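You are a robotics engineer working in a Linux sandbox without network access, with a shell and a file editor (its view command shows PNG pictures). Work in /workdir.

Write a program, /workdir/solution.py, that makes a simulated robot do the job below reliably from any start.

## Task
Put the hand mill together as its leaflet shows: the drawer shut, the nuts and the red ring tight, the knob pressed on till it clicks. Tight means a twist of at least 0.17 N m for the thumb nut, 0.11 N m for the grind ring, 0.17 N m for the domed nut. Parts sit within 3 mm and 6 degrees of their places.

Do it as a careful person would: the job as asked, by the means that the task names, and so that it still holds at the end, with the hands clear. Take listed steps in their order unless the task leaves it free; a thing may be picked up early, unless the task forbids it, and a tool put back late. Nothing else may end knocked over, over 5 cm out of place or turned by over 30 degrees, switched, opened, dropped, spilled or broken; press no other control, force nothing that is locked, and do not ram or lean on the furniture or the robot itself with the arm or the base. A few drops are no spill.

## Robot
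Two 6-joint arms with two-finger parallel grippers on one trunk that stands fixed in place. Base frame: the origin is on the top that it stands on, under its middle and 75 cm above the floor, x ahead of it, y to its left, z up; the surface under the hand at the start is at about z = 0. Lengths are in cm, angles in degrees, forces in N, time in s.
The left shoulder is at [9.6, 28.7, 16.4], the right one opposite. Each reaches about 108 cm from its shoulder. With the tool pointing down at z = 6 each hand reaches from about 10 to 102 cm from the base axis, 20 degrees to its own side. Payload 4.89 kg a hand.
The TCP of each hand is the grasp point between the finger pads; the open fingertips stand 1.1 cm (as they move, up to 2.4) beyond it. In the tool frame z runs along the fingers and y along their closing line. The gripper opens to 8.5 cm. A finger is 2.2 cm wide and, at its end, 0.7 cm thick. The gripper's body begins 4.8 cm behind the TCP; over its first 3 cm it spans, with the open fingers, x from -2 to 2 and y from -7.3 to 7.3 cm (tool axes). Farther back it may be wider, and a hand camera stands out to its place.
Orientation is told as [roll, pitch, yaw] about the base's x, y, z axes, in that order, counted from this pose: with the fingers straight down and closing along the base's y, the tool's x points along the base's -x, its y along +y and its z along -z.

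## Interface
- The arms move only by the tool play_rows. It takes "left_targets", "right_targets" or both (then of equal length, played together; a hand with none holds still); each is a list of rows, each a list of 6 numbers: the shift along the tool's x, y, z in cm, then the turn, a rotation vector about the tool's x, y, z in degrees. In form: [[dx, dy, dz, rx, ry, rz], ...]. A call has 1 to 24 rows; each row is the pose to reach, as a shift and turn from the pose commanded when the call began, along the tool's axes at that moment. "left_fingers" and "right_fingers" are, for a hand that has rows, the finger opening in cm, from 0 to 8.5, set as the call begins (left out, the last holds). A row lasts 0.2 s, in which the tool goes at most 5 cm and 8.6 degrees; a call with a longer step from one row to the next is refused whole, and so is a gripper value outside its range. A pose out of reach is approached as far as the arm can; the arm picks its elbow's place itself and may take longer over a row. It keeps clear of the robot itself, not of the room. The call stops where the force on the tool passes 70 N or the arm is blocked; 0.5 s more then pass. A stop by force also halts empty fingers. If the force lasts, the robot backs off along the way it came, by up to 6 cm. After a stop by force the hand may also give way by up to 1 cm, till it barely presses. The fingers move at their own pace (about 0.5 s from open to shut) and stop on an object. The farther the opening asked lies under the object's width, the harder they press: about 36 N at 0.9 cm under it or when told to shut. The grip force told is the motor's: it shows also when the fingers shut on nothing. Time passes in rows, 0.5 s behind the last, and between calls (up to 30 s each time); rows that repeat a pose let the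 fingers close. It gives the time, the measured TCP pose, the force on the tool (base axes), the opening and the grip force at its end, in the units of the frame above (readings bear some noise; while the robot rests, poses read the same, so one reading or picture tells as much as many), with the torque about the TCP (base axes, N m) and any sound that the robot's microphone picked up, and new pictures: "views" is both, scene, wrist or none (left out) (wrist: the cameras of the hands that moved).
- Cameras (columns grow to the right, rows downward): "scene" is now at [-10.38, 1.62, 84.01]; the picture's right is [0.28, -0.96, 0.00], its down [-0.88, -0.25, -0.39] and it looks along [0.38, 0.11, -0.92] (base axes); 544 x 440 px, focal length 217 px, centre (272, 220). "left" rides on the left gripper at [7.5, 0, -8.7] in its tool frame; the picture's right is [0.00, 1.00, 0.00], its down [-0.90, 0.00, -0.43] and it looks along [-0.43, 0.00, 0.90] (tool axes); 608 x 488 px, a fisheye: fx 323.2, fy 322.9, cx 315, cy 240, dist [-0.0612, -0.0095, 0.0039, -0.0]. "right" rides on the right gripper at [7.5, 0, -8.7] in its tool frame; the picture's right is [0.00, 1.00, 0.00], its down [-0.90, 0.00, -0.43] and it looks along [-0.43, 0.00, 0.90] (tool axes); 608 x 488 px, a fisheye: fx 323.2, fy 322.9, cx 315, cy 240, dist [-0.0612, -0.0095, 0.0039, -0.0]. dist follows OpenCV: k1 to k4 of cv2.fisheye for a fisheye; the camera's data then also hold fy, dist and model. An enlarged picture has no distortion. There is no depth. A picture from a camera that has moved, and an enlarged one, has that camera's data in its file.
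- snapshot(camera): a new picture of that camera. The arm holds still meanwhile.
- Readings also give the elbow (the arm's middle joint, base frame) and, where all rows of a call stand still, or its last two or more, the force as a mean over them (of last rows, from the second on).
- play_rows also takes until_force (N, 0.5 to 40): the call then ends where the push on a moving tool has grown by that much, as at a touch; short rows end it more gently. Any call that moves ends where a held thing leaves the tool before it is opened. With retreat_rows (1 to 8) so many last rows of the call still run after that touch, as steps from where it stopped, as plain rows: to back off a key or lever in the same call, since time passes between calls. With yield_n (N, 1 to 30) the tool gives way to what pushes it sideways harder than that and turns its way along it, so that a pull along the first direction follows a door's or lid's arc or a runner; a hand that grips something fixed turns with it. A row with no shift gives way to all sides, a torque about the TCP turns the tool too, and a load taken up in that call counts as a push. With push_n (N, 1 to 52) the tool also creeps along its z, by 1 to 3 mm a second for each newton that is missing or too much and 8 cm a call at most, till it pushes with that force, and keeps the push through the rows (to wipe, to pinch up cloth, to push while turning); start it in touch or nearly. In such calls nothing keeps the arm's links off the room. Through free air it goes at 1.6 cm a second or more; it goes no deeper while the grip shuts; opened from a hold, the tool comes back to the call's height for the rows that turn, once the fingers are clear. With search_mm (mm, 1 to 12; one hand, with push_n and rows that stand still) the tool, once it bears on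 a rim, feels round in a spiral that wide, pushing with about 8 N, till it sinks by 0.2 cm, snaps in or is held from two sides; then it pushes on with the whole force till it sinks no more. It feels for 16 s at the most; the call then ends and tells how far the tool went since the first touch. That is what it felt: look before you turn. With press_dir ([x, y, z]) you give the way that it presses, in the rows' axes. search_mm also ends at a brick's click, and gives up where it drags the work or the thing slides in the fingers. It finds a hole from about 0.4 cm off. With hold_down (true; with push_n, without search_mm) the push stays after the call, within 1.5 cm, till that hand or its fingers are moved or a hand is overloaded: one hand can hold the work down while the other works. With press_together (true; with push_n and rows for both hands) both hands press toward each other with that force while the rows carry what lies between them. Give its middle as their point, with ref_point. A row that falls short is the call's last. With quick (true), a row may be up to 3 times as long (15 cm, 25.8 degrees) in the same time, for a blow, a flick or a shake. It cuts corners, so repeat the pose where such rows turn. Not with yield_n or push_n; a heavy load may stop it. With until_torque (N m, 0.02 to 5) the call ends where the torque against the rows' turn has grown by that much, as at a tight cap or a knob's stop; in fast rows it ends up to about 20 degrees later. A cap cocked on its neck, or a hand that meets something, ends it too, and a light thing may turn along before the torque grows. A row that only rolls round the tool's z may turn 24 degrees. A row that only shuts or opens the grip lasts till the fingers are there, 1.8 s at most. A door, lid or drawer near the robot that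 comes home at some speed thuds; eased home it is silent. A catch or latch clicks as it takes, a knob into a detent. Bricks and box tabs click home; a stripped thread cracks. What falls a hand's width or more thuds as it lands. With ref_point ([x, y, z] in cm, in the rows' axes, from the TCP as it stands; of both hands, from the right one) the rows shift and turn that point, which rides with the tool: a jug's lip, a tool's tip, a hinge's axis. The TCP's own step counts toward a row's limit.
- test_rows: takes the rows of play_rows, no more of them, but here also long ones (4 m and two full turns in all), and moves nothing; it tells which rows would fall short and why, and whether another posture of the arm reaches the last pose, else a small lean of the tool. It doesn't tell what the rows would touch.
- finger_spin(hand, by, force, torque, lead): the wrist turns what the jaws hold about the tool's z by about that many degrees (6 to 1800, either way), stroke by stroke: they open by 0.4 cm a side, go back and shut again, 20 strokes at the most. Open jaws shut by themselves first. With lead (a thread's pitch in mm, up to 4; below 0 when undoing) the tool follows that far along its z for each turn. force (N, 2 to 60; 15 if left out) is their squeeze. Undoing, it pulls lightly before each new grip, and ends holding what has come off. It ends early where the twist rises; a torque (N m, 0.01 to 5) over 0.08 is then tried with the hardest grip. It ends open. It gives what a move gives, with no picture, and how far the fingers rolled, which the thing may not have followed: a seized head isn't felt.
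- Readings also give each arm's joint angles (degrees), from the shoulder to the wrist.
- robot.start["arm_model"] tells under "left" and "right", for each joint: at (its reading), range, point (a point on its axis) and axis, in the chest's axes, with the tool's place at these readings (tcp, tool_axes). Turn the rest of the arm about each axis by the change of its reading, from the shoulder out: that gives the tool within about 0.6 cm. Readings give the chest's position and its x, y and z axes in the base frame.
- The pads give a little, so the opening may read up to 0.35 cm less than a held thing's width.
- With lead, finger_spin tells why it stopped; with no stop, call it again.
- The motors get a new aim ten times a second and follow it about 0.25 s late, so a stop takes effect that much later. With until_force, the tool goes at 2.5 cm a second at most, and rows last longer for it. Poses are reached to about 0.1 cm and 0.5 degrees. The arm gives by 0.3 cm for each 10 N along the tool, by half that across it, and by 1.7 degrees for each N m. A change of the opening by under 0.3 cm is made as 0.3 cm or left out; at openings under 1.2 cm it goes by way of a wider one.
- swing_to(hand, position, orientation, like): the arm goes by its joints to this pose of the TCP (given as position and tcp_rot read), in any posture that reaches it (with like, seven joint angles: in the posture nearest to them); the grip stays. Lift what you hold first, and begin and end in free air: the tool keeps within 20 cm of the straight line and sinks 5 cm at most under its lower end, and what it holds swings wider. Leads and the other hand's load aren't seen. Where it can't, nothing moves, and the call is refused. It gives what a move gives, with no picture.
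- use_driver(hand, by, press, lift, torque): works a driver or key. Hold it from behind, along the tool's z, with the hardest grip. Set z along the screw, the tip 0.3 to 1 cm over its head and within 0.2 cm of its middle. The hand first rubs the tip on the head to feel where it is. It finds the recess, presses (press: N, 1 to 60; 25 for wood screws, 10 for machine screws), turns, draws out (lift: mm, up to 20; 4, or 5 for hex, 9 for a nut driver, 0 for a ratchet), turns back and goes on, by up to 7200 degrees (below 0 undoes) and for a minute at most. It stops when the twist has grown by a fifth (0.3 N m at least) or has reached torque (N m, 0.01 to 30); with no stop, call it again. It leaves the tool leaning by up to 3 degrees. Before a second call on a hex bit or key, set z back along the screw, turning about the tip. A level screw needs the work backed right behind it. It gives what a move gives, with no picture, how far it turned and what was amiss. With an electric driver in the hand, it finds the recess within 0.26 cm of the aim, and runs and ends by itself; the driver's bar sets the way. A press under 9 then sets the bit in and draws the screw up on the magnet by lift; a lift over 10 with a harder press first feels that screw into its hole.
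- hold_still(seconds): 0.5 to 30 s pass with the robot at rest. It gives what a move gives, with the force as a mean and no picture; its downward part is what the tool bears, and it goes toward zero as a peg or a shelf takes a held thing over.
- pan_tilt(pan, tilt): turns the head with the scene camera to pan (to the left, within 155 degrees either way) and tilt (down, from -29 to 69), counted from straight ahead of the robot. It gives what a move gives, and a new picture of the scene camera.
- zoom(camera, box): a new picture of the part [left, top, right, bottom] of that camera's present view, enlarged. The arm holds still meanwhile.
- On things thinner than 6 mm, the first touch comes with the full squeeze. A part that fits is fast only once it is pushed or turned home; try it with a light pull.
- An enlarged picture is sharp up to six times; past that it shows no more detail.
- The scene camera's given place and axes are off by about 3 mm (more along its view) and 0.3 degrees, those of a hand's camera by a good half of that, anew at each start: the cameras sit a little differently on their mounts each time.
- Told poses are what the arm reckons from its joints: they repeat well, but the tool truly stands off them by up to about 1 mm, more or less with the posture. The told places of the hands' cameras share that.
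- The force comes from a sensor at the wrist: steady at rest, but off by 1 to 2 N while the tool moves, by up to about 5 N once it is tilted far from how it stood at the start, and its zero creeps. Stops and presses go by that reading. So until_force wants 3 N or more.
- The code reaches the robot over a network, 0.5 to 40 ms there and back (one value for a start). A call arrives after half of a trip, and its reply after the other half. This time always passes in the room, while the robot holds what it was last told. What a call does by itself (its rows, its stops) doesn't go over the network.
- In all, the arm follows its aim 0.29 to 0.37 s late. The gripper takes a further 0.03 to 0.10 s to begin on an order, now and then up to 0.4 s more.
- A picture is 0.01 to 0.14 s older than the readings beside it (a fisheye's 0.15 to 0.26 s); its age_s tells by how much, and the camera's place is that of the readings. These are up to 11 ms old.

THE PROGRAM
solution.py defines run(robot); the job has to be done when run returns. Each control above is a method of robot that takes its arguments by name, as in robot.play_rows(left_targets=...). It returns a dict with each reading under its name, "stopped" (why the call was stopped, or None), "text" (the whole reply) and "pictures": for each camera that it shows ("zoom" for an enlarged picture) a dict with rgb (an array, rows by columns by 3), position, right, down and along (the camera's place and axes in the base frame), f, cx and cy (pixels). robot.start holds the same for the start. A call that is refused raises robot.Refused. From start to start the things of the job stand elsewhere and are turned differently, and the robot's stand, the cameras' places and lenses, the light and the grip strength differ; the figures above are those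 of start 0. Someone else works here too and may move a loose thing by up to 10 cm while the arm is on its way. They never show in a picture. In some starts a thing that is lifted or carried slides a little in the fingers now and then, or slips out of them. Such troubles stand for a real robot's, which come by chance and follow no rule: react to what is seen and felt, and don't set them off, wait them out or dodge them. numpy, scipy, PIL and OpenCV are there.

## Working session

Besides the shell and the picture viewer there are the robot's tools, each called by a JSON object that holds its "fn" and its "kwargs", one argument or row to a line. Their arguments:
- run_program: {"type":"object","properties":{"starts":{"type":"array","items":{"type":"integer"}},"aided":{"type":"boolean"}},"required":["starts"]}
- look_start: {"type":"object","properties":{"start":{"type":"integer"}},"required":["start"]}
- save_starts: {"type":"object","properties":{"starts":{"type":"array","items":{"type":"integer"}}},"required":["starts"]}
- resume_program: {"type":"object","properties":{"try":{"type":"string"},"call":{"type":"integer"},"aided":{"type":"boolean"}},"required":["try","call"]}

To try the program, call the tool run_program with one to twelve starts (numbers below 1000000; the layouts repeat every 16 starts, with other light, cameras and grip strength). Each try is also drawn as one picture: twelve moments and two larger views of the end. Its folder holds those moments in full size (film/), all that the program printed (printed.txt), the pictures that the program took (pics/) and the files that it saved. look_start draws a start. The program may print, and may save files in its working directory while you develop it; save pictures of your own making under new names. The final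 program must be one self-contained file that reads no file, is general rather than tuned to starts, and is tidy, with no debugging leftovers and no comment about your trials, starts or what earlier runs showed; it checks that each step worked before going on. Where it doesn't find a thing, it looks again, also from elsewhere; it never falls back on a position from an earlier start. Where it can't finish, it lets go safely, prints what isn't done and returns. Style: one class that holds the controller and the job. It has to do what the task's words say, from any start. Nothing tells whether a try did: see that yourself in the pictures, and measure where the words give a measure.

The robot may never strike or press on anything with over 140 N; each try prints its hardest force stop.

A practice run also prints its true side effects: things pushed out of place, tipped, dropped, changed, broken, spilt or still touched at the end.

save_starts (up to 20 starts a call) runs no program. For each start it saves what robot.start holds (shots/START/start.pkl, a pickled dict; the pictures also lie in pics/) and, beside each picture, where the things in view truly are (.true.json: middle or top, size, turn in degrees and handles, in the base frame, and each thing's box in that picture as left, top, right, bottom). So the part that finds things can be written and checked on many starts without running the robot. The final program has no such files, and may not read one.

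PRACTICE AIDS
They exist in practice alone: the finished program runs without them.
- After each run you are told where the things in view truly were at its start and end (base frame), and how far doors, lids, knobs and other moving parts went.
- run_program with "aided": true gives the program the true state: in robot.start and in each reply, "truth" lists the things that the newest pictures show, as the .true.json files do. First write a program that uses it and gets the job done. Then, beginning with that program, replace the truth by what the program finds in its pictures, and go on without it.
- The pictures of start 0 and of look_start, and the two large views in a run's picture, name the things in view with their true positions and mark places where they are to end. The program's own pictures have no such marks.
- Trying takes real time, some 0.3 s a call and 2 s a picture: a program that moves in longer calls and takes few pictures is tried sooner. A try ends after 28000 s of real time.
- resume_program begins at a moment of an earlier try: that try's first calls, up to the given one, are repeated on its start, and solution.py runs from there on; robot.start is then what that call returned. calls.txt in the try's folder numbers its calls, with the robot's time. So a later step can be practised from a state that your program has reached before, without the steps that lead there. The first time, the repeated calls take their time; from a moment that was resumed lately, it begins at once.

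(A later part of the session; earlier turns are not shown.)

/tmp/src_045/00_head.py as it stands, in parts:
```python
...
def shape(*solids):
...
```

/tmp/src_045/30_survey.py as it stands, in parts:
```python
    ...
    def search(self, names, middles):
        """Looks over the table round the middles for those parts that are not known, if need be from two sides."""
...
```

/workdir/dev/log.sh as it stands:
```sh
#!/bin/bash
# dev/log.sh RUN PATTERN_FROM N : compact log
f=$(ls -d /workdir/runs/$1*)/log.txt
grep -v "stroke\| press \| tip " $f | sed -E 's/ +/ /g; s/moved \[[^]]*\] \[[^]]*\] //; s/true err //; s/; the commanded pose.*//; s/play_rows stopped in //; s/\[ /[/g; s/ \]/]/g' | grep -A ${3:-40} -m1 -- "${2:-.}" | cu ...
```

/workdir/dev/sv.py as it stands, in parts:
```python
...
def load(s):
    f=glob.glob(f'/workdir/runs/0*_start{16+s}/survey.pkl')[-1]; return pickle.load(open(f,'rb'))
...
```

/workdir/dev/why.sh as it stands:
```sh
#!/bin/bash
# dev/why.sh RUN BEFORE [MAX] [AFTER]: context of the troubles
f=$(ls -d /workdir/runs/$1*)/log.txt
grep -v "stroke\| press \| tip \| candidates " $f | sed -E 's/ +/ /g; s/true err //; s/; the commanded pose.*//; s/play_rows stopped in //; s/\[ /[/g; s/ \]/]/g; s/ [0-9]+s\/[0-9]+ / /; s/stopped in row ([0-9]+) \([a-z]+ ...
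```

```bash
cd /workdir; grep -h DROP runs/045_start*/log.txt | sed -E 's/ [0-9]+s\/[0-9]+ / /' | cut -c1-70 | paste - - | head -40; dev/log.sh 045_start105 "STEP 5" 50 150
```

```text
#206 DROP cone 11 20 [27.19 16.00 32.20 y46.3 t0.4]	#528 DROP spring 4 7 [48.20 11.36 19.41 y-37.8 t0.2]
#643 DROP crank 5 11 [47.63 -0.26 14.91 y-129.0 t0.2]	#773 DROP knob 5 8 [34.81 15.46 17.84 y119.2 t0.2]
#175 DROP drawer 14 26 [25.62 5.90 19.28 y-104.5 t26.9]	#169 DROP cone 11 14 [39.16 11.25 21.26 y15.3 t0.3]
#266 DROP hopper 10 16 [41.86 18.13 18.29 y-39.6 t0.6]	#192 DROP drawer 6 28 [42.64 24.00 10.08 y-142.6 t0.3]
#260 DROP spindle 13 20 [36.27 16.29 13.02 y51.2 t0.1]	#315 DROP cone 12 18 [33.11 12.14 23.99 y43.2 t1.8]
#399 DROP hopper 7 10 [34.59 20.77 18.58 y-39.3 t0.3]	#595 DROP second nut 3 6 [35.43 22.98 13.29 y58.2 t0.2]
#178 DROP spindle 8 11 [35.54 6.28 9.23 y8.5 t0.3]	#312 DROP burr 6 9 [41.43 11.85 16.39 y-15.9 t1.3]
#388 DROP bridge 4 7 [33.23 22.03 20.17 y85.2 t0.2]	#1132 DROP ring 7 11 [38.42 7.50 16.76 y-70.7 t0.3]
#161 DROP spindle 13 16 [40.97 10.54 14.93 y39.9 t0.0]	#125 DROP bridge 13 16 [26.19 20.87 2.24 y69.3 t0.3]
#167 DROP drawer 3 27 [16.87 28.36 7.41 y62.7 t2.2]	#223 DROP spindle 4 16 [46.38 -6.94 11.42 y21.7 t0.1]
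#340 DROP burr 9 15 [39.01 17.80 19.60 y-71.9 t0.2]	#380 DROP hopper 11 19 [32.35 3.19 14.67 y-58.6 t0.9]
#701 DROP collar 7 18 [33.77 -11.37 13.35 y-10.3 t0.2]	#765 DROP dome 2 11 [36.35 -16.96 10.34 y-111.3 t0.3]
#172 DROP cone 6 9 [45.96 13.25 17.82 y48.1 t0.1]	#230 DROP burr 7 20 [26.93 37.27 12.76 y-63.0 t0.8]
#289 DROP bridge 5 17 [55.77 34.11 21.16 y176.7 t0.1]	#466 DROP second nut 8 11 [43.77 6.37 15.62 y45.5 t0.4]
#599 DROP spring 15 18 [39.16 10.24 22.78 y41.7 t0.4]	#668 DROP crank 9 20 [19.38 2.04 17.77 y-114.5 t0.1]
#717 DROP dome 3 8 [40.24 -6.28 13.92 y-51.2 t0.1]	#139 DROP drawer 9 52 [26.34 15.81 19.25 y77.4 t5.2]
#187 DROP spindle 8 11 [36.15 6.74 11.33 y-17.4 t0.4]	#300 DROP cone 3 6 [42.89 11.71 16.60 y-6.0 t0.7]
#422 DROP hopper 12 15 [33.91 5.96 21.60 y-60.2 t0.4]	#548 DROP first nut 3 6 [28.42 5.03 14.95 y86.7 t0.0]
#160 DROP spindle 7 10 [37.64 9.02 9.26 y-14.4 t0.2]	#253 DROP hopper 12 15 [40.27 11.83 19.08 y-50.4 t0.2]
#334 DROP bridge 5 14 [50.69 47.85 0.61 y-19.6 t0.0]	#618 DROP crank 10 20 [42.35 6.61 16.99 y-73.5 t0.2]
#664 DROP dome 5 8 [39.90 8.62 20.93 y-43.4 t0.1]	#146 DROP drawer 8 11 [38.92 19.83 18.24 y146.9 t0.2]
#170 501s/935 STEP 5 put the spindle in
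#170 501s/937 plan spindle left lean 0 cost 0.0 [30.02 -19.92 10.94 y175.4 t179.9] [31.63 10.97 15.92 y-168.4 t180.0]
#172 506s/940 last look spindle [29.79 -19.94 0.43 y145.4 t0.1] share 0.58 | [0.1 0.03 -0.03] yaw -78 tilt 0
#177 514s/945 in hand spindle [29.77 -19.90 6.90 y-4.5 t0.2] share 0.63 | [0.12 -0.01 0.] yaw -78 tilt 0
#178 517s/948 DROP spindle 8 11 [35.54 6.28 9.23 y8.5 t0.3]
trying again: the left hand did not arrive: dropped on purpose
#186 531s/958 lowered spindle -0.39 [29.8, -19.97, 10.6] [0.4, 0.0, -4.4] F [-0.7, 1.0, 3.5] T [-0.06, -0.08, 0.0] o 1.0 29.1
#192 550s/973 stands [22.92 -13.20 0.01 y-77.8 t0.0] [0.02 -0.05]
#196 556s/1036 judge spindle 2 r [32.89 -19.37 0.35 y-73.8 t61.2] score 0.21 lead 0.92 colour 0.08 | [-5.4 -0.97 -1.43] yaw -76 tilt 92
#196 556s/1039 candidates spindle [17.04 -23.39 2.20 y103.4 t90.0] 0.47 [23.88 -21.87 2.20 y105.4 t90.0] 0.16 [35.61 -44.82 0.80 y-163.7 t90.0] 0.10 [
#201 580s/1116 judge spindle 2 r [28.37 -20.47 2.33 y-77.0 t91.8] score 0.78 lead 0.30 colour 0.26 | [-0.04 0.01 -0.13] yaw -76 tilt 92
#201 580s/1404 shift spindle left -90 [21.98 -21.95 4.18 y13.0 t178.2] [48.73 -13.30 2.86 y100.0 t180.0]
#205 624s/1419 last look spindle [28.26 -20.47 2.33 y-77.0 t91.8] share 0.52 | [0.08 0.01 -0.13] yaw -76 tilt 92
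#210 632s/1423 in hand spindle [28.17 -20.49 8.79 y13.1 t92.2] share 0.66 | [0.16 0.03 -0.04] yaw -76 tilt 92
#213 641s/1429 lowered spindle 0.06 [48.76, -13.26, 2.94] [0.0, -0.2, -79.7] F [-0.4, -0.1, -0.7] T [0.0, -0.04, -0.01] o 1.0 28.7
#219 652s/1515 judge spindle 2 l [47.60 -6.94 0.78 y10.0 t91.7] score 0.55 lead 0.28 colour 0.46 | [0.19 0.04 0.01] yaw 11 tilt 92
#221 671s/1627 judge spindle 3 l [47.60 -6.95 0.82 y10.0 t91.8] score 0.60 lead 0.37 colour 0.42 | [0.19 0.05 -0.03] yaw 11 tilt 92
#221 671s/1636 plan spindle right lean 60 cost 1.25 [48.95 -14.62 2.71 y-80.0 t148.2] [33.72 11.40 13.15 y-168.4 t120.0]
#225 709s/1648 last look spindle [47.83 -6.89 0.84 y10.0 t91.8] share 0.61 | [-0.04 -0.02 -0.04] yaw 11 tilt 92
#230 717s/1652 in hand spindle [47.78 -6.76 7.69 y-77.9 t94.0] share 0.45 | [-0.12 -0.16 -0.15] yaw 12 tilt 92
#233 724s/1657 mill case [31.86 11.01 0.01 y-93.4 t0.0] share 0.84 | [-0.16 -0.01 0.03] yaw -93 tilt 0
#234 724s/1659 in hand spindle [28.84 10.33 8.28 y11.8 t0.2] share 0.47 | [-0.21 0.07 0.12] yaw -109 tilt 2
#238 730s/1662 lowered spindle 0.87 [33.81, 11.46, 14.05] [-0.2, 62.3, 11.3] F [1.2, 3.4, 1.7] T [-0.23, 0.03, 0.35] o 1.0 28.9
#240 732s/1663 lowered spindle 0.88 [33.83, 11.47, 14.06] [-0.2, 62.2, 11.3] F [0.8, 2.9, 1.7] T [-0.19, -0.08, 0.29] o 1.0 29.0
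#242 734s/1665 lowered spindle 0.87 [33.84, 11.47, 14.05] [-0.2, 62.3, 11.3] F [0.7, 2.9, 1.4] T [-0.21, 0.04, 0.31] o 1.0 28.6
#243 737s/1666 felt [33.85, 11.46, 14.04] [0.0, 62.1, 11.4] F [1.2, 3.3, 7.1] T [-0.26, 0.23, 0.32] o 1.0 28.5
#245 740s/1668 lowered spindle 0.87 [33.82, 11.5, 14.06] [-0.1, 61.9, 11.5] F [0.4, 3.0, 0.1] T [-0.22, 0.13, 0.29] o 1.0 29.3
#247 742s/1669 lowered spindle 0.87 [33.84, 11.5, 14.06] [-0.1, 61.9, 11.4] F [-0.1, 2.5, 0.9] T [-0.2, 0.05, 0.27] o 1.0 28.9
#249 744s/1670 lowered spindle 0.86 [33.85, 11.5, 14.05] [-0.1, 61.9, 11.4] F [1.1, 2.9, 1.3] T [-0.2, 0.08, 0.28] o 1.0 28.8
#250 762s/1681 felt [33.8, 11.74, 13.79] [-0.2, 62.5, 12.4] F [1.7, 1.3, 7.4] T [-0.43, 0.19, 0.41] o 1.0 28.6 the right tool went since the first tou
#252 764s/1682 lowered spindle 0.64 [33.79, 11.77, 13.82] [-0.1, 62.1, 11.2] F [0.8, 2.7, 1.5] T [-0.2, -0.01, 0.29] o 1.0 28.6
#254 766s/1683 lowered spindle 0.64 [33.8, 11.76, 13.82] [-0.1, 62.1, 11.1] F [1.9, 2.7, 1.3] T [-0.25, 0.12, 0.3] o 1.0 28.7
#256 768s/1684 lowered spindle 0.64 [33.81, 11.76, 13.82] [-0.1, 62.2, 11.2] F [1.1, 2.7, 1.4] T [-0.24, 0.08, 0.3] o 1.0 28.2
#259 771s/1686 mill case [31.86 11.00 0.01 y-93.4 t0.0] share 0.87 | [-0.16 -0. 0.03] yaw -93 tilt 0
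#260 771s/1687 in hand spindle [28.42 10.34 8.23 y11.6 t1.7] share 0.60 | [0.2 0.12 0.47] yaw -109 tilt 3
#264 777s/1690 lowered spindle 0.54 [34.21, 11.49, 13.91] [0.2, 60.0, 11.9] F [0.7, 2.5, 1.3] T [-0.23, 0.0, 0.27] o 1.0 28.4
#266 779s/1691 lowered spindle 0.54 [34.21, 11.49, 13.91] [0.2, 60.1, 11.9] F [0.7, 2.5, 1.5] T [-0.21, -0.01, 0.27] o 1.0 28.9
#268 781s/1692 lowered spindle 0.54 [34.22, 11.49, 13.91] [0.2, 60.1, 11.9] F [1.1, 2.6, 2.0] T [-0.21, -0.03, 0.27] o 1.0 28.5
#269 785s/1694 felt [34.21, 11.53, 13.87] [-0.1, 60.3, 11.6] F [1.5, 2.2, 6.2] T [-0.4, 0.26, 0.36] o 1.0 29.6
#271 787s/1695 lowered spindle 0.51 [34.23, 11.52, 13.88] [0.0, 60.1, 11.5] F [1.0, 2.3, 1.1] T [-0.22, 0.15, 0.23] o 1.0 28.7
#273 789s/1696 lowered spindle 0.51 [34.23, 11.52, 13.88] [0.0, 60.0, 11.6] F [1.7, 2.6, 1.4] T [-0.22, 0.1, 0.24] o 1.0 28.8
#275 791s/1697 lowered spindle 0.51 [34.24, 11.52, 13.88] [0.0, 60.0, 11.6] F [1.7, 2.5, 1.1] T [-0.22, 0.12, 0.24] o 1.0 28.6
#276 808s/1706 felt [34.31, 11.28, 13.62] [0.6, 60.2, 12.0] F [1.2, 5.8, 9.6] T [-0.17, 0.19, 0.34] o 1.0 28.6 the right tool went since the first tou
#278 811s/1708 lowered spindle 0.25 [34.22, 11.18, 13.63] [-0.3, 59.8, 11.2] F [1.1, 3.1, 1.3] T [-0.17, 0.08, 0.28] o 1.0 28.6
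#280 813s/1709 lowered spindle 0.25 [34.23, 11.19, 13.63] [-0.3, 59.8, 11.1] F [1.3, 3.3, 1.3] T [-0.19, 0.1, 0.3] o 1.0 28.5
#282 815s/1710 lowered spindle 0.25 [34.23, 11.2, 13.63] [-0.3, 59.8, 11.1] F [1.4, 2.8, 1.1] T [-0.18, 0.14, 0.25] o 1.0 28.8
 NOTE 284 heard: thud
#284 818s/1711 STEP 6 put the cone in
#284 818s/1773 plan cone right lean -30 cost 1.525 [24.44 -5.44 4.23 y144.9 t150.0] [31.15 11.05 9.90 y176.6 t150.0]
#287 839s/1785 last look cone [24.98 -5.84 1.43 y159.9 t0.0] share 0.59 | [0.02 0.04 -0.03] yaw 72 tilt 0
#292 847s/1789 in hand cone [25.01 -5.84 7.98 y-34.9 t0.1] share 0.71 | [-0.11 0.04 0.02] yaw 71 tilt 0
```

```bash
cd /workdir && dev/log.sh 045_start98 "STEP 6" 22 190; echo; dev/log.sh 045_start106 "STEP 5" 16 170
```

```text
#206 570s/833 STEP 6 put the cone in
#206 570s/840 plan cone left lean 30 cost 1.525 [40.79 31.07 2.80 y133.5 t150.0] [26.92 14.58 9.88 y-173.9 t150.0]
#210 583s/846 last look cone [40.30 31.56 0.00 y-16.5 t0.0] share 0.69 | [-0. 0.04 -0.] yaw 156 tilt 0
#215 590s/851 in hand cone [40.18 31.65 6.31 y-46.7 t0.2] share 0.46 | [0.01 -0.04 -0.11] yaw 156 tilt 1
#217 593s/856 mill case [26.39 14.44 0.02 y96.1 t0.0] share 0.74 | [0.01 -0.04 0.02] yaw 96 tilt 0
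#218 593s/857 in hand cone [35.21 15.47 20.13 y6.1 t0.1] share 0.55 | [-0. 0.04 -0.13] yaw -151 tilt 2
 STOP 223 row 2 (left hand): the held thing left the tool
trying again: the cone has slipped
#232 625s/883 candidates cone [21.65 -1.18 -0.00 y0.0 t0.0] 0.05 [23.36 -1.38 0.00 y-0.0 t0.0] 0.02
#237 637s/903 judge cone 2 l [21.90 -1.32 0.84 y-20.7 t45.7] score 0.16 lead 0.13 colour -0.00 | [4.63 16.33 6.04] yaw -156 tilt 0
#242 650s/925 judge cone 2 l [22.52 -2.42 0.94 y-152.4 t45.3] score 0.11 lead 0.05 colour 0.00 | [4.08 16.25 5.93] yaw -156 tilt 0
#245 661s/935 candidates cone
#252 676s/957 candidates cone [26.30 14.32 7.20 y0.0 t0.0] 0.29
#256 686s/982 judge cone 2 l [26.36 14.42 7.20 y-29.7 t0.0] score 0.48 lead 0.39 colour 0.09 | [-0.06 -0.02 -0.6] yaw -156 tilt 0
#271 731s/1033 candidates cone [55.89 -30.50 -0.00 y-0.0 t0.0] 0.18 [18.69 57.27 0.00 y-0.0 t0.0] 0.15 [64.01 -25.18 0.00 y-0.0 t0.0] 0.10 [15.73 62.07 -0.00 y-0.0 t0.0] 0.10
#278 750s/1057 judge cone 2 r [57.15 -29.42 1.56 y-105.9 t95.5] score 0.10 lead 0.11 colour 0.11 | [-29.99 43.58 6.03] yaw -156 tilt 0
#285 770s/1078 judge cone 2 l [19.58 56.70 1.54 y180.0 t114.4] score 0.25 lead 0.40 colour 0.03 | [6.72 -43.12 6.33] yaw -156 tilt 0
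#291 790s/1103 judge cone 2 r [64.06 -25.49 1.77 y179.9 t99.6] score 0.20 lead 0.20 colour -0.06 | [-37.77 39.01 5.88] yaw -156 tilt 0
#297 809s/1128 judge cone 2 l [15.92 60.79 1.29 y-92.5 t62.3] score 0.15 lead 0.20 colour 0.08 | [11.18 -46.42 5.79] yaw -156 tilt 0
#314 861s/1187 candidates cone [33.70 -32.36 0.00 y-0.0 t0.0] 0.10 [55.52 -30.87 -0.00 y0.0 t0.0] 0.09 [12.46 48.00 0.00 y-0.0 t0.0] 0.09 [-1.48 54.68 0.00 y0.0 t0.0] 0.08
#318 872s/1211 judge cone 2 l [34.65 -32.14 1.36 y-90.8 t108.7] score 0.21 lead 0.23 colour 0.10 | [-7.49 46.53 6.43] yaw -156 tilt 0
#325 895s/1238 judge cone 2 r [55.02 -32.06 1.62 y96.3 t113.6] score 0.10 lead 0.00 colour 0.31 | [-29.54 46.37 6.24] yaw -156 tilt 0
#332 914s/1264 judge cone 2 l [11.02 45.96 1.46 y145.0 t107.2] score 0.19 lead 0.27 colour 0.00 | [14.78 -32.27 6.3] yaw -156 tilt 0

#152 432s/686 STEP 5 put the spindle in
#152 432s/689 plan spindle right lean 0 cost 0.0 [38.70 -22.05 10.89 y-162.9 t180.0] [37.94 11.02 15.98 y-138.4 t180.0]
#155 439s/694 last look spindle [38.70 -22.04 0.38 y-27.9 t0.1] share 0.58 | [0.01 0.13 0.02] yaw -95 tilt 0
#160 446s/699 in hand spindle [38.71 -22.09 6.93 y16.8 t0.2] share 0.69 | [-0.01 0.11 -0.03] yaw -95 tilt 0
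#161 450s/703 DROP spindle 13 16 [40.97 10.54 14.93 y39.9 t0.0]
trying again: the right hand did not arrive: dropped on purpose
#169 462s/712 stands [33.85 -13.55 -0.00 y-95.1 t0.0] [0. -0.07]
#174 476s/786 judge spindle 2 r [41.46 -24.81 0.53 y-120.4 t43.5] score 0.06 lead 2.47 colour 0.01 | [9.04 28.68 -4.57] yaw -168 tilt 92
#174 476s/788 candidates spindle [46.64 11.73 0.80 y0.7 t90.0] 0.35 [47.33 29.26 0.80 y-109.7 t90.0] 0.23 [55.67 11.03 0.80 y-166.5 t90.0] 0.19 [41.07 17.39 0.80 y31.8 t9
#179 500s/863 judge spindle 2 r [46.74 -0.40 0.75 y-179.9 t92.6] score 0.63 lead 0.38 colour 0.52 | [-0.03 0.11 0.14] yaw -168 tilt 92
trying again: there is no way to take the spindle
#185 539s/1562 stands [33.88 -13.61 -0.00 y-95.1 t0.0] [-0.04 -0.07]
#190 551s/1630 judge spindle 2 r [41.25 -24.79 0.55 y-130.1 t32.8] score 0.01 lead 1.17 colour -0.01 | [8.1 28.65 -5.33] yaw -168 tilt 92
#190 551s/1633 candidates spindle [47.09 -0.59 0.80 y-175.6 t90.0] 0.54 [67.65 -7.86 0.80 y-90.9 t90.0] 0.29 [40.31 19.19 0.80 y34.1 t90.0] 0.26 [47.05 -6.73 0.80 y-179.0
#195 578s/1694 judge spindle 2 r [47.29 -0.39 0.89 y-177.4 t92.1] score 0.54 lead 0.26 colour 0.34 | [-0.3 0.11 -0.05] yaw -168 tilt 92
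#197 596s/1796 judge spindle 3 r [46.73 -0.39 0.80 y-179.8 t92.4] score 0.54 lead 0.40 colour 0.38 | [-0.01 0.1 0.07] yaw -168 tilt 92
#199 624s/1930 judge spindle 4 r [46.72 -0.39 0.81 y-179.9 t91.9] score 0.59 lead 0.40 colour 0.45 | [-0.01 0.1 -0.] yaw -168 tilt 92
```

```bash
cd /workdir && dev/log.sh 045_start101 "DROP drawer" 14 200; echo; dev/log.sh 045_start99 "DROP drawer" 14 200; echo;  dev/log.sh 045_start102 "DROP hopper" 14 200; cat dev/dbg.py
```

```text
#175 530s/928 DROP drawer 14 26 [25.62 5.90 19.28 y-104.5 t26.9]
trying again: the left hand did not arrive: dropped on purpose
#183 544s/944 candidates drawer [38.54 -17.79 1.40 y-87.7 t0.0] 0.16 [31.59 -4.78 1.40 y10.3 t0.0] 0.11 [41.48 -5.17 1.40 y-87.9 t0.0] 0.10 [14.51 9.70 -0.00 y18.3 t0.0] 0.09
#188 556s/1024 judge drawer 2 l [39.07 -17.76 1.72 y-179.9 t8.6] score 0.07 lead 0.22 colour 0.16 | [-20.65 25.35 1.58] yaw -115 tilt 90
#193 585s/1113 judge drawer 2 l [33.65 -5.22 6.74 y179.8 t155.1] score 0.10 lead 0.24 colour 0.28 | [-14.47 14.41 0.24] yaw -115 tilt 90
#198 613s/1211 judge drawer 2 l [39.60 -5.81 8.78 y91.4 t88.3] score 0.11 lead 0.13 colour 0.03 | [-23.11 13.46 -2.82] yaw -115 tilt 90
#203 643s/1297 judge drawer 2 l [15.97 9.27 7.29 y-42.6 t133.6] score 0.03 lead 0.02 colour 0.08 | [3.48 -1.51 -0.24] yaw -115 tilt 90
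#207 674s/1315 candidates drawer [17.73 11.18 -0.00 y73.4 t0.0] 0.17 [37.32 -5.89 1.40 y-87.7 t0.0] 0.13 [36.98 -15.77 1.40 y-121.6 t0.0] 0.07 [44.83 -6.62 -0.00 y-20.0 t0.0] 0.06
#211 682s/1385 judge drawer 2 r [19.18 9.03 5.45 y-114.6 t71.5] score 0.15 lead 0.17 colour 0.16 | [1.09 -1.74 0.09] yaw -115 tilt 90
#216 709s/1478 judge drawer 2 r [36.93 -5.17 5.25 y-179.5 t156.5] score 0.12 lead 0.02 colour 0.19 | [-19.24 14.42 1.71] yaw -115 tilt 90
#221 738s/1586 judge drawer 2 r [35.73 -15.11 7.73 y45.5 t102.7] score 0.02 lead 0.34 colour 0.14 | [-17.23 25.24 -1.62] yaw -115 tilt 90
#226 768s/1663 judge drawer 2 r [46.31 -7.27 5.65 y-53.5 t98.0] score 0.10 lead 0.19 colour -0.00 | [-26.05 14.6 0.08] yaw -115 tilt 90
#233 802s/1681 candidates drawer [39.10 3.73 7.20 y-179.4 t0.0] 0.09 [35.06 1.50 0.00 y65.7 t0.0] 0.05 [31.11 13.55 -0.00 y72.3 t0.0] 0.05
#237 810s/1772 judge drawer 2 r [38.23 6.09 12.57 y172.6 t90.3] score 0.16 lead 0.32 colour 0.02 | [-19.99 4.05 -8.06] yaw -115 tilt 90
#242 840s/1846 judge drawer 2 r [34.04 1.62 7.90 y59.6 t99.3] score 0.07 lead 0.07 colour 0.08 | [-14.76 8.44 -2.21] yaw -115 tilt 90

#146 463s/810 DROP drawer 8 11 [38.92 19.83 18.24 y146.9 t0.2]
trying again: the left hand did not arrive: dropped on purpose
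#154 474s/821 candidates drawer [29.27 8.74 -0.00 y-99.5 t0.0] 0.10 [29.38 16.46 0.00 y166.4 t0.0] 0.07
#159 486s/899 judge drawer 2 l [29.09 8.55 6.97 y153.8 t140.2] score 0.00 lead 3.79 colour 0.00 | [10.59 10.2 6.75] yaw 153 tilt 46
#163 508s/987 judge drawer 2 l [30.02 18.62 6.68 y-27.4 t99.2] score 0.07 lead 0.41 colour 0.00 | [10.87 1.98 6.14] yaw 153 tilt 46
#165 528s/1001 candidates drawer [42.67 28.94 -0.00 y26.1 t0.0] 0.13 [38.34 34.33 0.00 y-115.7 t0.0] 0.13 [51.83 26.90 -0.00 y94.3 t0.0] 0.06 [45.43 36.66 0.00 y145.0 t0.0] 0.05
#170 540s/1076 judge drawer 2 l [44.51 29.81 5.51 y149.1 t110.8] score 0.04 lead 0.11 colour 0.00 | [-3.74 -8.72 6.02] yaw 153 tilt 46
#175 567s/1164 judge drawer 2 l [39.34 33.37 8.21 y-133.2 t115.8] score -0.01 lead 3.97 colour 0.00 | [1.19 -15.08 5.12] yaw 153 tilt 46
#180 596s/1253 judge drawer 2 l [50.97 27.27 6.51 y90.3 t90.3] score 0.13 lead 0.29 colour 0.00 | [-13.14 -8.8 5.61] yaw 153 tilt 46
#185 623s/1346 judge drawer 2 l [46.99 36.37 7.07 y93.5 t156.9] score 0.06 lead 0.05 colour 0.00 | [-7.15 -17.32 6.7] yaw 153 tilt 46
#192 655s/1373 candidates drawer [39.94 19.28 7.20 y45.1 t0.0] 0.13 [31.41 15.50 7.20 y139.0 t0.0] 0.07 [40.62 25.74 -0.00 y-32.9 t0.0] 0.05 [42.78 9.51 7.20 y-152.3 t0.0] 0.05
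#197 670s/1463 judge drawer 2 l [38.46 18.99 10.42 y154.2 t41.1] score 0.37 lead 0.10 colour 0.01 | [-0.27 0.03 -0.15] yaw 153 tilt 46
#201 696s/1565 judge drawer 2 l [32.66 14.75 13.55 y-117.0 t73.8] score 0.09 lead 0.01 colour 0.00 | [8.85 3.55 -1.54] yaw 153 tilt 46
#206 728s/1657 judge drawer 2 l [40.64 23.76 5.84 y65.6 t151.9] score 0.06 lead 0.09 colour 0.00 | [-0.66 -5.59 7.59] yaw 153 tilt 46
#211 754s/1736 judge drawer 2 l [43.79 10.06 15.04 y-0.4 t106.3] score 0.09 lead 0.17 colour 0.00 | [-3.04 7.46 -2.97] yaw 153 tilt 46

#266 698s/1098 DROP hopper 10 16 [41.86 18.13 18.29 y-39.6 t0.6]
 NOTE 267 heard: thud
trying again: the left hand did not arrive: dropped on purpose
#274 710s/1112 candidates hopper [39.89 19.42 -0.00 y-0.0 t0.0] 0.13 [45.16 18.72 0.00 y-0.0 t0.0] 0.06
#278 718s/1136 judge hopper 2 l [41.55 17.97 1.56 y-179.6 t39.4] score 0.06 lead 0.30 colour 0.24 | [-0.74 -0.2 1.11] yaw -170 tilt 107
#282 728s/1164 judge hopper 2 l [45.71 18.16 4.07 y-132.3 t89.5] score 0.00 lead 0.93 colour 0.14 | [-3.36 -0.47 0.22] yaw -170 tilt 107
#284 735s/1173 candidates hopper [43.32 22.37 -0.00 y-0.0 t0.0] 0.13
#289 746s/1198 judge hopper 2 l [44.19 22.15 2.41 y-46.7 t66.3] score 0.11 lead 0.29 colour 0.24 | [-1.99 -1.73 1.04] yaw -170 tilt 107
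#297 769s/1220 candidates hopper [42.54 5.03 -0.00 y-0.0 t0.0] 0.10 [39.62 17.28 7.20 y0.0 t0.0] 0.08 [41.13 7.65 7.20 y0.0 t0.0] 0.06 [36.64 6.34 7.20 y0.0 t0.0] 0.06
#301 781s/1247 judge hopper 2 r [42.48 6.92 1.84 y-80.8 t40.0] score 0.04 lead 0.16 colour -0.00 | [-0.35 12.39 0.85] yaw -170 tilt 107
#307 801s/1290 judge hopper 2 l [41.04 15.54 4.08 y-144.3 t89.9] score 0.05 lead 0.06 colour 0.10 | [0.98 1.85 0.22] yaw -170 tilt 107
#312 818s/1326 judge hopper 2 l [41.50 7.17 1.81 y-109.3 t37.5] score 0.16 lead 0.09 colour 0.10 | [0.51 11.51 0.83] yaw -170 tilt 107
#317 834s/1353 judge hopper 2 l [35.66 6.89 11.31 y11.9 t92.5] score 0.06 lead 0.60 colour 0.05 | [4.71 14.27 -6.92] yaw -170 tilt 107
#335 892s/1410 candidates hopper [42.08 21.72 -0.00 y0.0 t0.0] 0.10 [43.62 10.31 0.00 y0.0 t0.0] 0.06 [36.56 24.79 -0.00 y0.0 t0.0] 0.03 [42.42 26.79 0.00 y-0.0 t0.0] 0.03
#340 904s/1437 judge hopper 2 r [39.69 22.03 2.17 y48.6 t65.0] score 0.10 lead 0.06 colour 0.23 | [-0.31 -1.67 1.24] yaw -170 tilt 107
"""python dev/dbg.py run pattern... : contact sheet of the debug pictures"""
import sys,glob,cv2,os; sys.path.insert(0,'/workdir/dev')
from sheet import sheet
run=glob.glob('/workdir/runs/'+sys.argv[1]+'*')[0]
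fs=sorted({f for p in sys.argv[2:] or [''] for f in glob.glob(f'{run}/dbg/*{p}*.jpg')})
n=len(fs); cols=min(n,3 if n<7 else 4 if n<13 else 6)
sheet([cv2.imread(f)[:,:,::-1] for f in fs],[os.path.basename(f)[:-4] for f in fs],'/workdir/pics/a.png',cols=cols,w=min(480,1500//cols),ratio=1); print(n)
```

```bash
cd /workdir && python dev/dbg.py 045_start101 _211_judge _203_judge && cp pics/a.png pics/a1.png && python dev/dbg.py 045_start99 _197_judge && cp pics/a.png pics/a2.png && python dev/dbg.py 045_start102 _278_judge _289_judge && python - <<'E'
import cv2,numpy as np
ims=[cv2.imread(f'/workdir/pics/{n}.png') for n in ('a1','a2','a')]
ims=[cv2.resize(i,None,fx=.66,fy=.66,interpolation=cv2.INTER_AREA) for i in ims]
print([i.shape for i in ims])
tiles=[]
for i in ims:
    s=int(480*.66); 
    for r in range(0,i.shape[0]-s+3,s):
        for c in range(0,i.shape[1]-s+3,s):
            t=i[r:r+s,c:c+s]
            if t.std()>5: tiles.append(cv2.resize(t,(300,300)))
while len(tiles)%5: tiles.append(np.zeros((300,300,3),np.uint8))
cv2.imwrite('/workdir/pics/a.png',np.vstack([np.hstack(tiles[k:k+5]) for k in range(0,len(tiles),5)]))
E
```

```text
4
2
4
[(634, 950, 3), (317, 634, 3), (634, 950, 3)]
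```

View /workdir/pics/a.png

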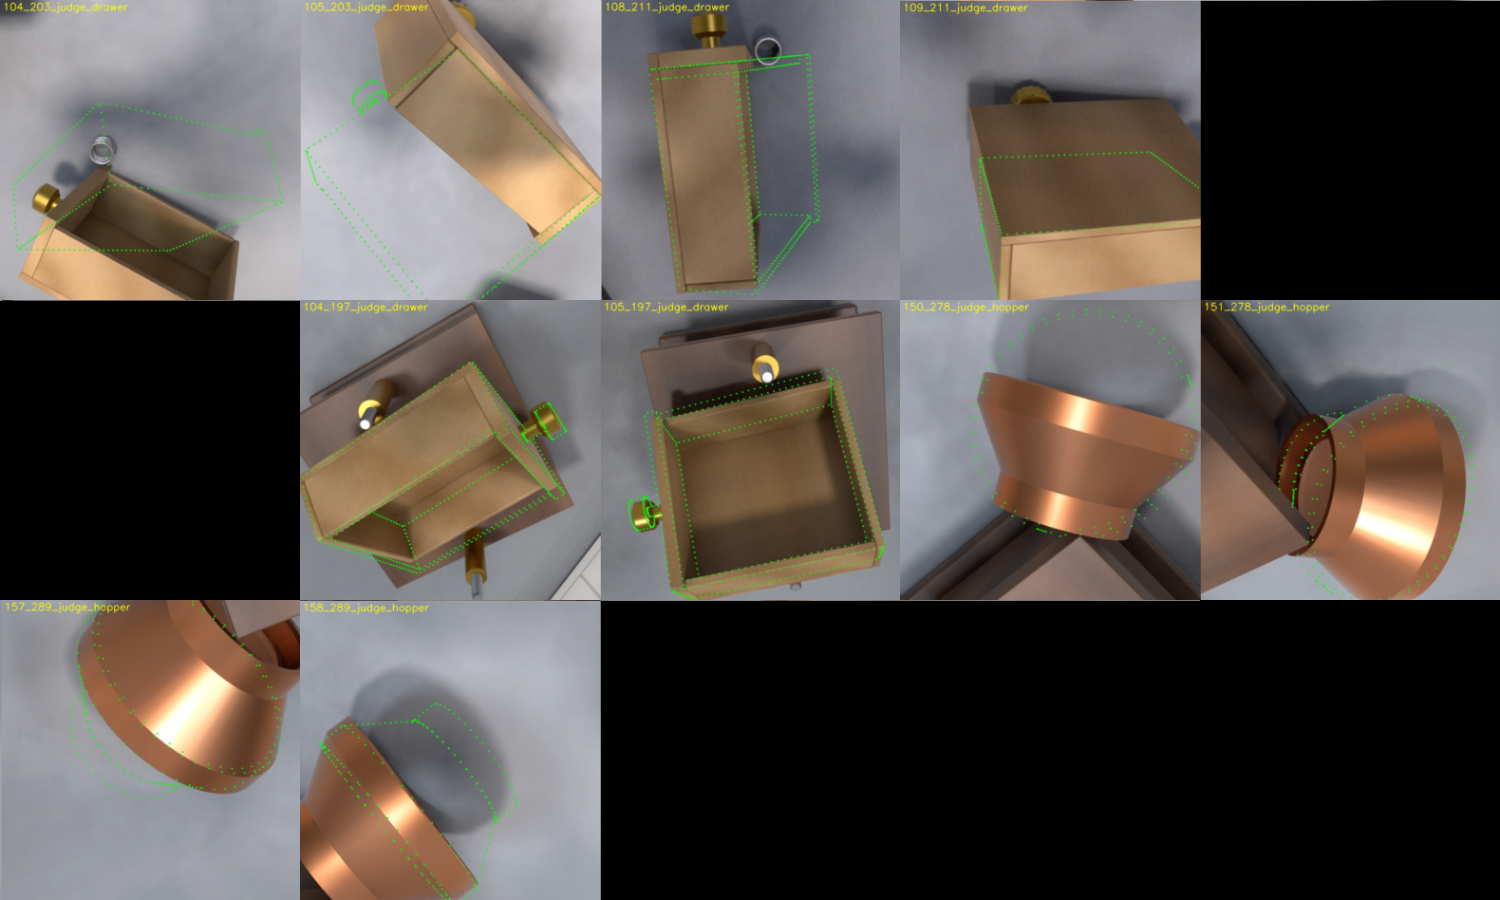

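```bash
cd /workdir && dev/log.sh 045_start105 "DROP bridge" 9 190; grep -n "trying\|STEP\|shift\|plan " runs/045_start105/log.txt | sed -n 17,36p | cut -c1-150; echo; dev/why.sh 045_start103 3 12 0 170 | tail -22
```

```text
#388 1070s/2026 DROP bridge 4 7 [33.23 22.03 20.17 y85.2 t0.2]
 NOTE 389 heard: thud
trying again: the right hand did not arrive: dropped on purpose
#398 1091s/2039 candidates bridge [32.76 17.24 0.00 y-4.7 t0.0] 0.24 [37.93 8.45 -0.00 y86.6 t0.0] 0.23 [21.14 12.88 -0.00 y173.5 t0.0] 0.23 [14.25 13.24 0.00 y179.3 t0.0] 0.20
#402 1098s/2086 judge bridge 2 l [31.99 15.92 0.00 y-3.2 t0.0] score 0.34 lead 0.15 colour -0.21 | [3.41 0.78 7.5] yaw -80 tilt 90
#408 1124s/2127 judge bridge 2 l [37.30 10.42 1.45 y86.9 t97.3] score 0.46 lead 0.03 colour -0.05 | [-2.79 6.33 7.06] yaw -80 tilt 90
#413 1146s/2171 judge bridge 2 l [19.16 13.16 1.30 y175.7 t92.0] score 0.22 lead 0.27 colour 0.14 | [16.18 2.64 7.13] yaw -80 tilt 90
#418 1167s/2225 judge bridge 2 l [16.27 14.36 1.42 y-5.6 t92.3] score 0.30 lead 0.05 colour 0.19 | [19.22 3.24 7.02] yaw -80 tilt 90
#420 1181s/2235 candidates bridge [37.22 20.73 -0.00 y97.7 t0.0] 0.33 [16.12 14.46 -0.00 y177.9 t0.0] 0.16 [36.32 27.78 -0.00 y-83.8 t0.0] 0.13
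#425 1192s/2273 judge bridge 2 l [34.70 20.58 1.44 y100.2 t88.4] score 0.15 lead 0.61 colour 0.04 | [-0.19 -4.04 6.93] yaw -80 tilt 90
126:trying again: the left hand did not arrive: dropped on purpose
129:#326 926s/1895 plan burr left lean 30 cost 1.525 [41.98 11.84 3.10 y-159.3 t150.0] [32.41 10.92 9.83 y176.7 t150.0]
136:#344 971s/1920 STEP 8 put the hopper in
137:#344 971s/1927 plan hopper left lean 30 cost 0.0 [46.15 30.43 3.77 y-178.5 t150.0] [31.64 11.01 11.43 y-123.3 t150.0]
144:#362 1010s/1952 STEP 9 put the bridge in
145:#362 1010s/1985 shift bridge left 15 [24.92 40.28 3.55 y165.9 t165.0] [37.30 28.70 3.57 y170.0 t165.0]
150:#378 1047s/2013 plan bridge right lean 0 cost 1.1 [36.69 28.79 2.66 y-99.9 t179.9] [31.62 10.84 14.47 y-93.2 t180.0]
155:trying again: the right hand did not arrive: dropped on purpose
180:trying again: the bridge is nowhere to be seen
206:trying again: the bridge is nowhere to be seen
232:trying again: the bridge is nowhere to be seen
245:#905 3066s/4439 shift bridge right -45 [37.98 17.12 9.85 y-169.6 t135.1] [41.17 31.54 3.47 y-70.0 t135.0]
250:#923 3122s/4465 plan bridge left lean 0 cost 1.54 [43.35 33.82 2.86 y-159.9 t179.9] [31.46 7.94 14.62 y86.8 t180.0]
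266:#955 3179s/4509 STEP 10 screw the first nut tight
267:#955 3179s/4509 plan first nut right lean 0 cost 0.65 [42.96 -24.93 2.74 y-174.3 t180.0] [31.26 5.63 15.94 y-138.3 t180.0]
297:#1031 3351s/4648 STEP 11 screw the second nut tight
298:#1031 3351s/4661 plan second nut left lean 30 cost 1.525 [18.88 -27.89 2.73 y127.1 t150.0] [32.43 14.56 15.98 y101.8 t150.0]
299:trying again: the left hand has no clear way
300:#1037 3384s/4691 plan second nut left lean 30 cost 1.525 [18.88 -27.89 2.73 y127.1 t150.0] [32.43 14.56 15.98 y101.8 t150.0]
301:trying again: the left hand has no clear way

#398 in hand hopper [33.73 41.64 6.46 y-7.4 t0.5] share 0.88 moved [0.14 -0.01 0.05] [0. 0.51 0.] | [-0.05 -0.03 -0.06] yaw 101 tilt 0
#399 DROP hopper 7 10 [34.59 20.77 18.58 y-39.3 t0.3]
 NOTE 400 heard: thud
trying again: the left hand did not arrive: dropped on purpose
--
#465 STEP 10 screw the first nut tight
#465 plan first nut left lean 0 cost 0.65 [30.95 0.38 2.73 y90.5 t180.0] [23.96 28.78 15.92 y138.3 t180.0]
#467 last look first nut [31.02 0.32 0.01 y105.5 t0.0] share 0.65 moved [0.07 -0.06 0.] [-0. 0. -0.] | [-0.12 0.08 -0.01] yaw 103 tilt 0
trying again: the first nut was met too early
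#480 judge first nut 2 l [30.98 0.37 0.00 y55.5 t0.0] score 1.19 lead 0.54 colour 0.30 | [-0.08 0.03 -0.] yaw 103 tilt 0
#480 plan first nut left lean 0 cost 1.25 [30.98 0.37 3.33 y85.5 t180.0] [23.96 28.78 16.52 y-101.7 t180.0]
#483 last look first nut [30.94 0.39 0.00 y55.5 t0.0] share 0.56 moved [-0.04 0.01 0.] [-0. -0. 0.] | [-0.04 0.01 -0.] yaw 103 tilt 0
trying again: the first nut was missed
#497 judge first nut 2 l [31.75 0.26 0.00 y43.7 t0.0] score 1.18 lead 0.48 colour 0.36 | [-0.05 0.04 -0.] yaw 101 tilt 0
#497 plan first nut left lean 0 cost 1.25 [31.75 0.26 3.33 y88.7 t180.0] [23.96 28.78 16.52 y-131.7 t180.0]
#499 last look first nut [31.71 0.27 0.00 y43.7 t0.0] share 0.58 moved [-0.04 0.01 0.] [-0. -0. -0.] | [-0.01 0.03 -0.] yaw 101 tilt 0
trying again: the first nut was met too early
--
#589 last look second nut [42.90 14.43 0.00 y-166.6 t0.0] share 0.56 moved [-0.06 0.15 0.] [-0. 0. -0.] | [0. -0.13 -0.] yaw 12 tilt 0
#594 in hand second nut [42.86 14.56 6.52 y43.4 t0.3] share 0.50 moved [0.01 0. 0.] [0. 0. 0.] | [-0.05 -0.15 0.08] yaw 11 tilt 1
#595 DROP second nut 3 6 [35.43 22.98 13.29 y58.2 t0.2]
trying again: the right hand did not arrive: dropped on purpose
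```

```bash
cd /workdir && grep -n -A22 "STEP 10" runs/045_start103/log.txt | grep -E "STOP|NOTE" | cut -c1-220; ls runs/045_start103/ ; sed -n 465,472p runs/045_start103/calls.txt; python dev/dbg.py 045_start103 last_look_first_nut; grep -n -B2 -A3 "has no clear way" runs/045_start97/log.txt | cut -c1-170
```

```text
calls.txt
dbg
film
film.png
log.txt
pics
printed.txt
solution.py
state_0.pkl
state_1.pkl
state_10.pkl
state_11.pkl
state_12.pkl
state_13.pkl
state_14.pkl
state_15.pkl
state_16.pkl
state_17.pkl
state_18.pkl
state_19.pkl
state_2.pkl
state_3.pkl
state_4.pkl
state_5.pkl
state_6.pkl
state_7.pkl
state_8.pkl
state_9.pkl
465 1200.3 s play_rows
466 1203.5 s play_rows
467 1203.5 s zoom
468 1205.0 s play_rows
469 1206.7 s play_rows
470 1208.1 s play_rows
471 1209.9 s play_rows
472 1211.3 s play_rows
4
126-#323 892s/1480 last look bridge [50.66 47.85 0.03 y160.6 t0.0] share 0.88 moved [-0.01  0.01  0.  ] [0.   0.01 0.04] | true err [ 0.04 -0.05 -0.03] yaw 161 tilt 0
127-#328 900s/1486 in hand bridge [50.61 47.81 1.54 y-19.1 t0.0] share 0.89 moved [ 0.02 -0.   -0.  ] [-0.   -0.23 -0.11] | true err [-0.01 -0.01 -0.04] yaw 161 tilt 0
128:trying again: the left hand has no clear way
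129-#334 910s/1505 DROP bridge 5 14 [50.69 47.85 0.61 y-19.6 t0.0]
130-#337 914s/1507 lowered bridge -0.02 [50.77, 47.84, 2.63] [0.0, 0.2, -19.8] F [-0.4, 0.3, 0.6] T [-0.03, -0.02, 0.01] o 2.39 27.7
131-#341 920s/1515 candidates bridge [50.70 47.85 0.00 y-19.8 t0.0] 0.63 [44.15 50.29 0.00 y-20.4 t0.0] 0.15
```

View /workdir/pics/a.png

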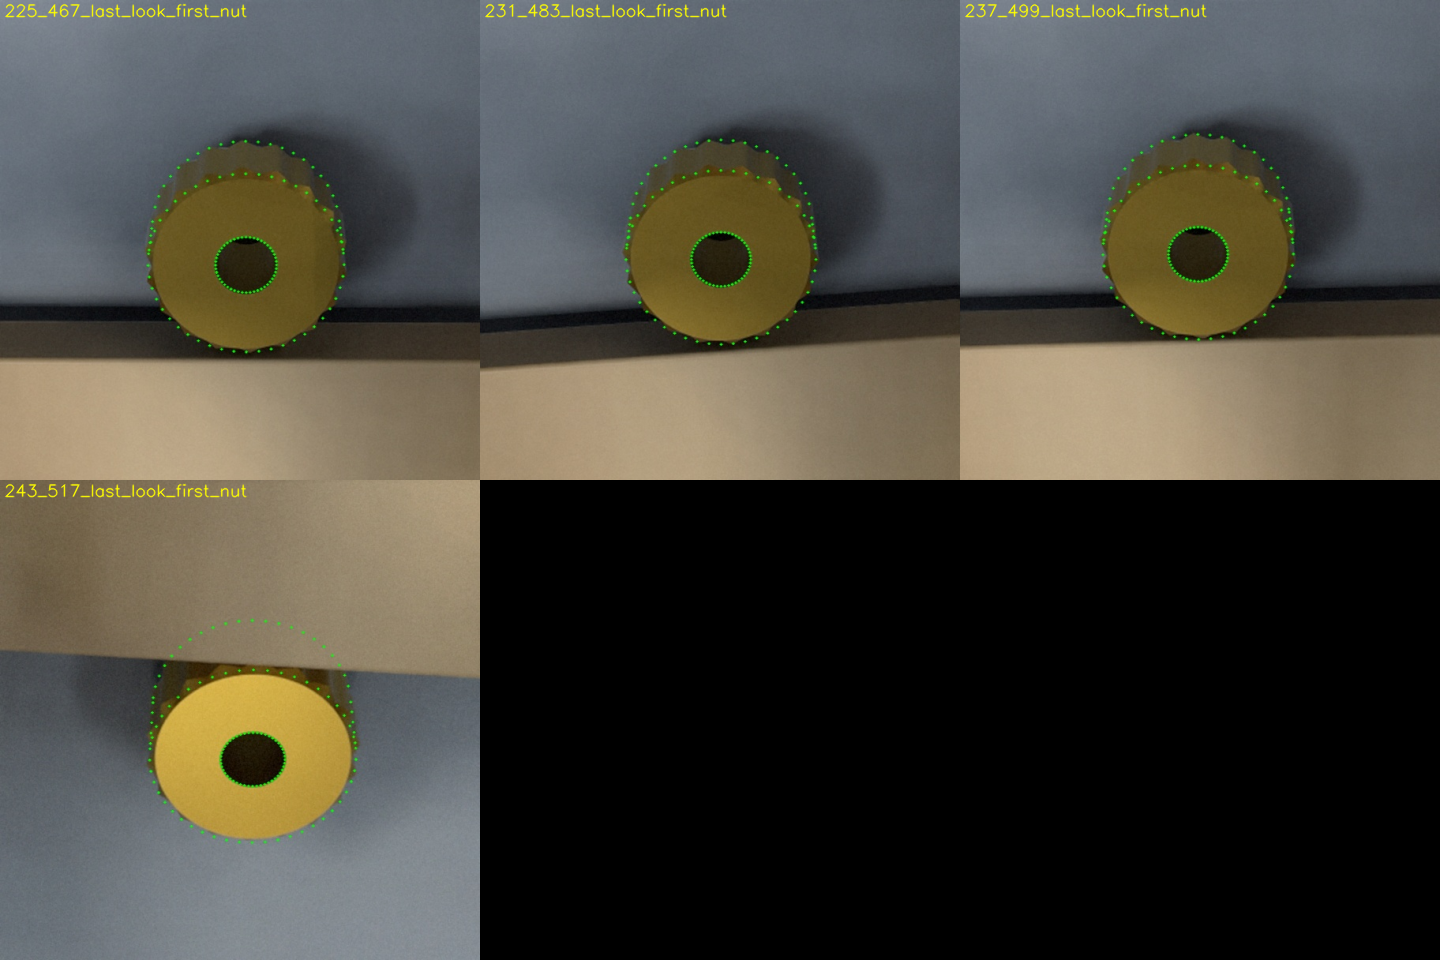

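```bash
cd /workdir && python - <<'E'
import json,re,glob
for d in sorted(glob.glob('runs/04[45]_start*')):
    s=int(d.split('start')[1]); T=json.load(open(f'dev/truth/{s%16}.json'))
    t=[t for t in T if t['name']=='mill parts board']
    L=[re.search(r'stands (\[[^]]*\])',l).group(1) for l in open(d+'/log.txt') if ' stands ' in l]
    print(d[5:], [(x['centre'][:2],x['yaw']) for x in t], ' '.join(l.split(' t')[0] for l in L[:4]))
E
```

```text
044_start82 [([37.6, -6.6], -93.0)] [37.72 -6.74 -0.02 y-92.4
044_start83 [([32.1, -15.6], -92.0)] [32.05 -15.56 0.02 y87.3
044_start84 [([34.8, -6.5], -90.0)] [34.78 -6.51 -0.03 y-90.0
044_start85 [([34.8, -11.5], -90.0)] [34.83 -11.49 -0.01 y90.1
044_start87 [([34.8, -11.5], -90.0)] [34.76 -11.59 0.00 y89.9
044_start88 [([35.4, -14.3], -94.0)] [35.32 -14.28 0.02 y86.2
044_start89 [([22.9, -13.2], -78.0)] [22.93 -13.25 -0.00 y-77.6
044_start90 [([33.9, -13.5], -95.0)] [33.91 -13.41 0.02 y85.1
044_start91 [([24.8, -11.5], -90.0)] [24.83 -11.37 0.04 y-89.9
044_start92 [([34.8, 8.5], -90.0)] [34.86 8.64 -0.00 y89.9
044_start94 [([34.8, -6.5], -90.0)] [34.81 -6.56 0.02 y90.0
044_start95 [([33.2, -13.1], -90.0)] [33.14 -13.18 -0.00 y90.0
045_start100 [([34.8, -6.5], -90.0)] [34.77 -6.50 -0.01 y-90.0
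045_start101 [([34.8, -11.5], -90.0)] [34.76 -11.50 -0.01 y-89.7
045_start102 [([36.3, -11.1], -91.0)] [36.35 -11.27 0.00 y89.3
045_start103 [([34.8, -11.5], -90.0)] [34.81 -11.39 0.01 y-90.1 [34.93 -11.80 0.00 y-90.2
045_start105 [([22.9, -13.2], -78.0)] [22.89 -13.23 0.02 y-77.6 [22.92 -13.20 0.01 y-77.8
045_start106 [([33.9, -13.5], -95.0)] [33.88 -13.59 0.01 y85.1 [33.85 -13.55 -0.00 y-95.1 [33.88 -13.61 -0.00 y-95.1 [33.89 -13.51 -0.00 y-95.1
045_start109 [([38.6, -14.2], -79.0)] [38.65 -14.17 -0.01 y101.3 [38.64 -14.18 0.00 y-78.8 [38.52 -14.15 0.01 y-78.8
045_start111 [([33.2, -13.1], -90.0)] [33.25 -13.10 -0.00 y90.0
045_start96 [([34.8, -11.5], -90.0)] [34.70 -11.48 0.01 y-89.9 [34.78 -11.49 0.00 y-89.9 [34.71 -11.48 0.00 y-89.8
045_start97 [([32.8, -7.1], -89.0)] [32.83 -7.13 0.00 y-89.4 [32.84 -7.09 0.01 y-89.3
045_start98 [([37.6, -6.6], -93.0)] [37.52 -6.63 0.01 y87.4
045_start99 [([32.1, -15.6], -92.0)] [32.09 -15.57 0.02 y87.5
```

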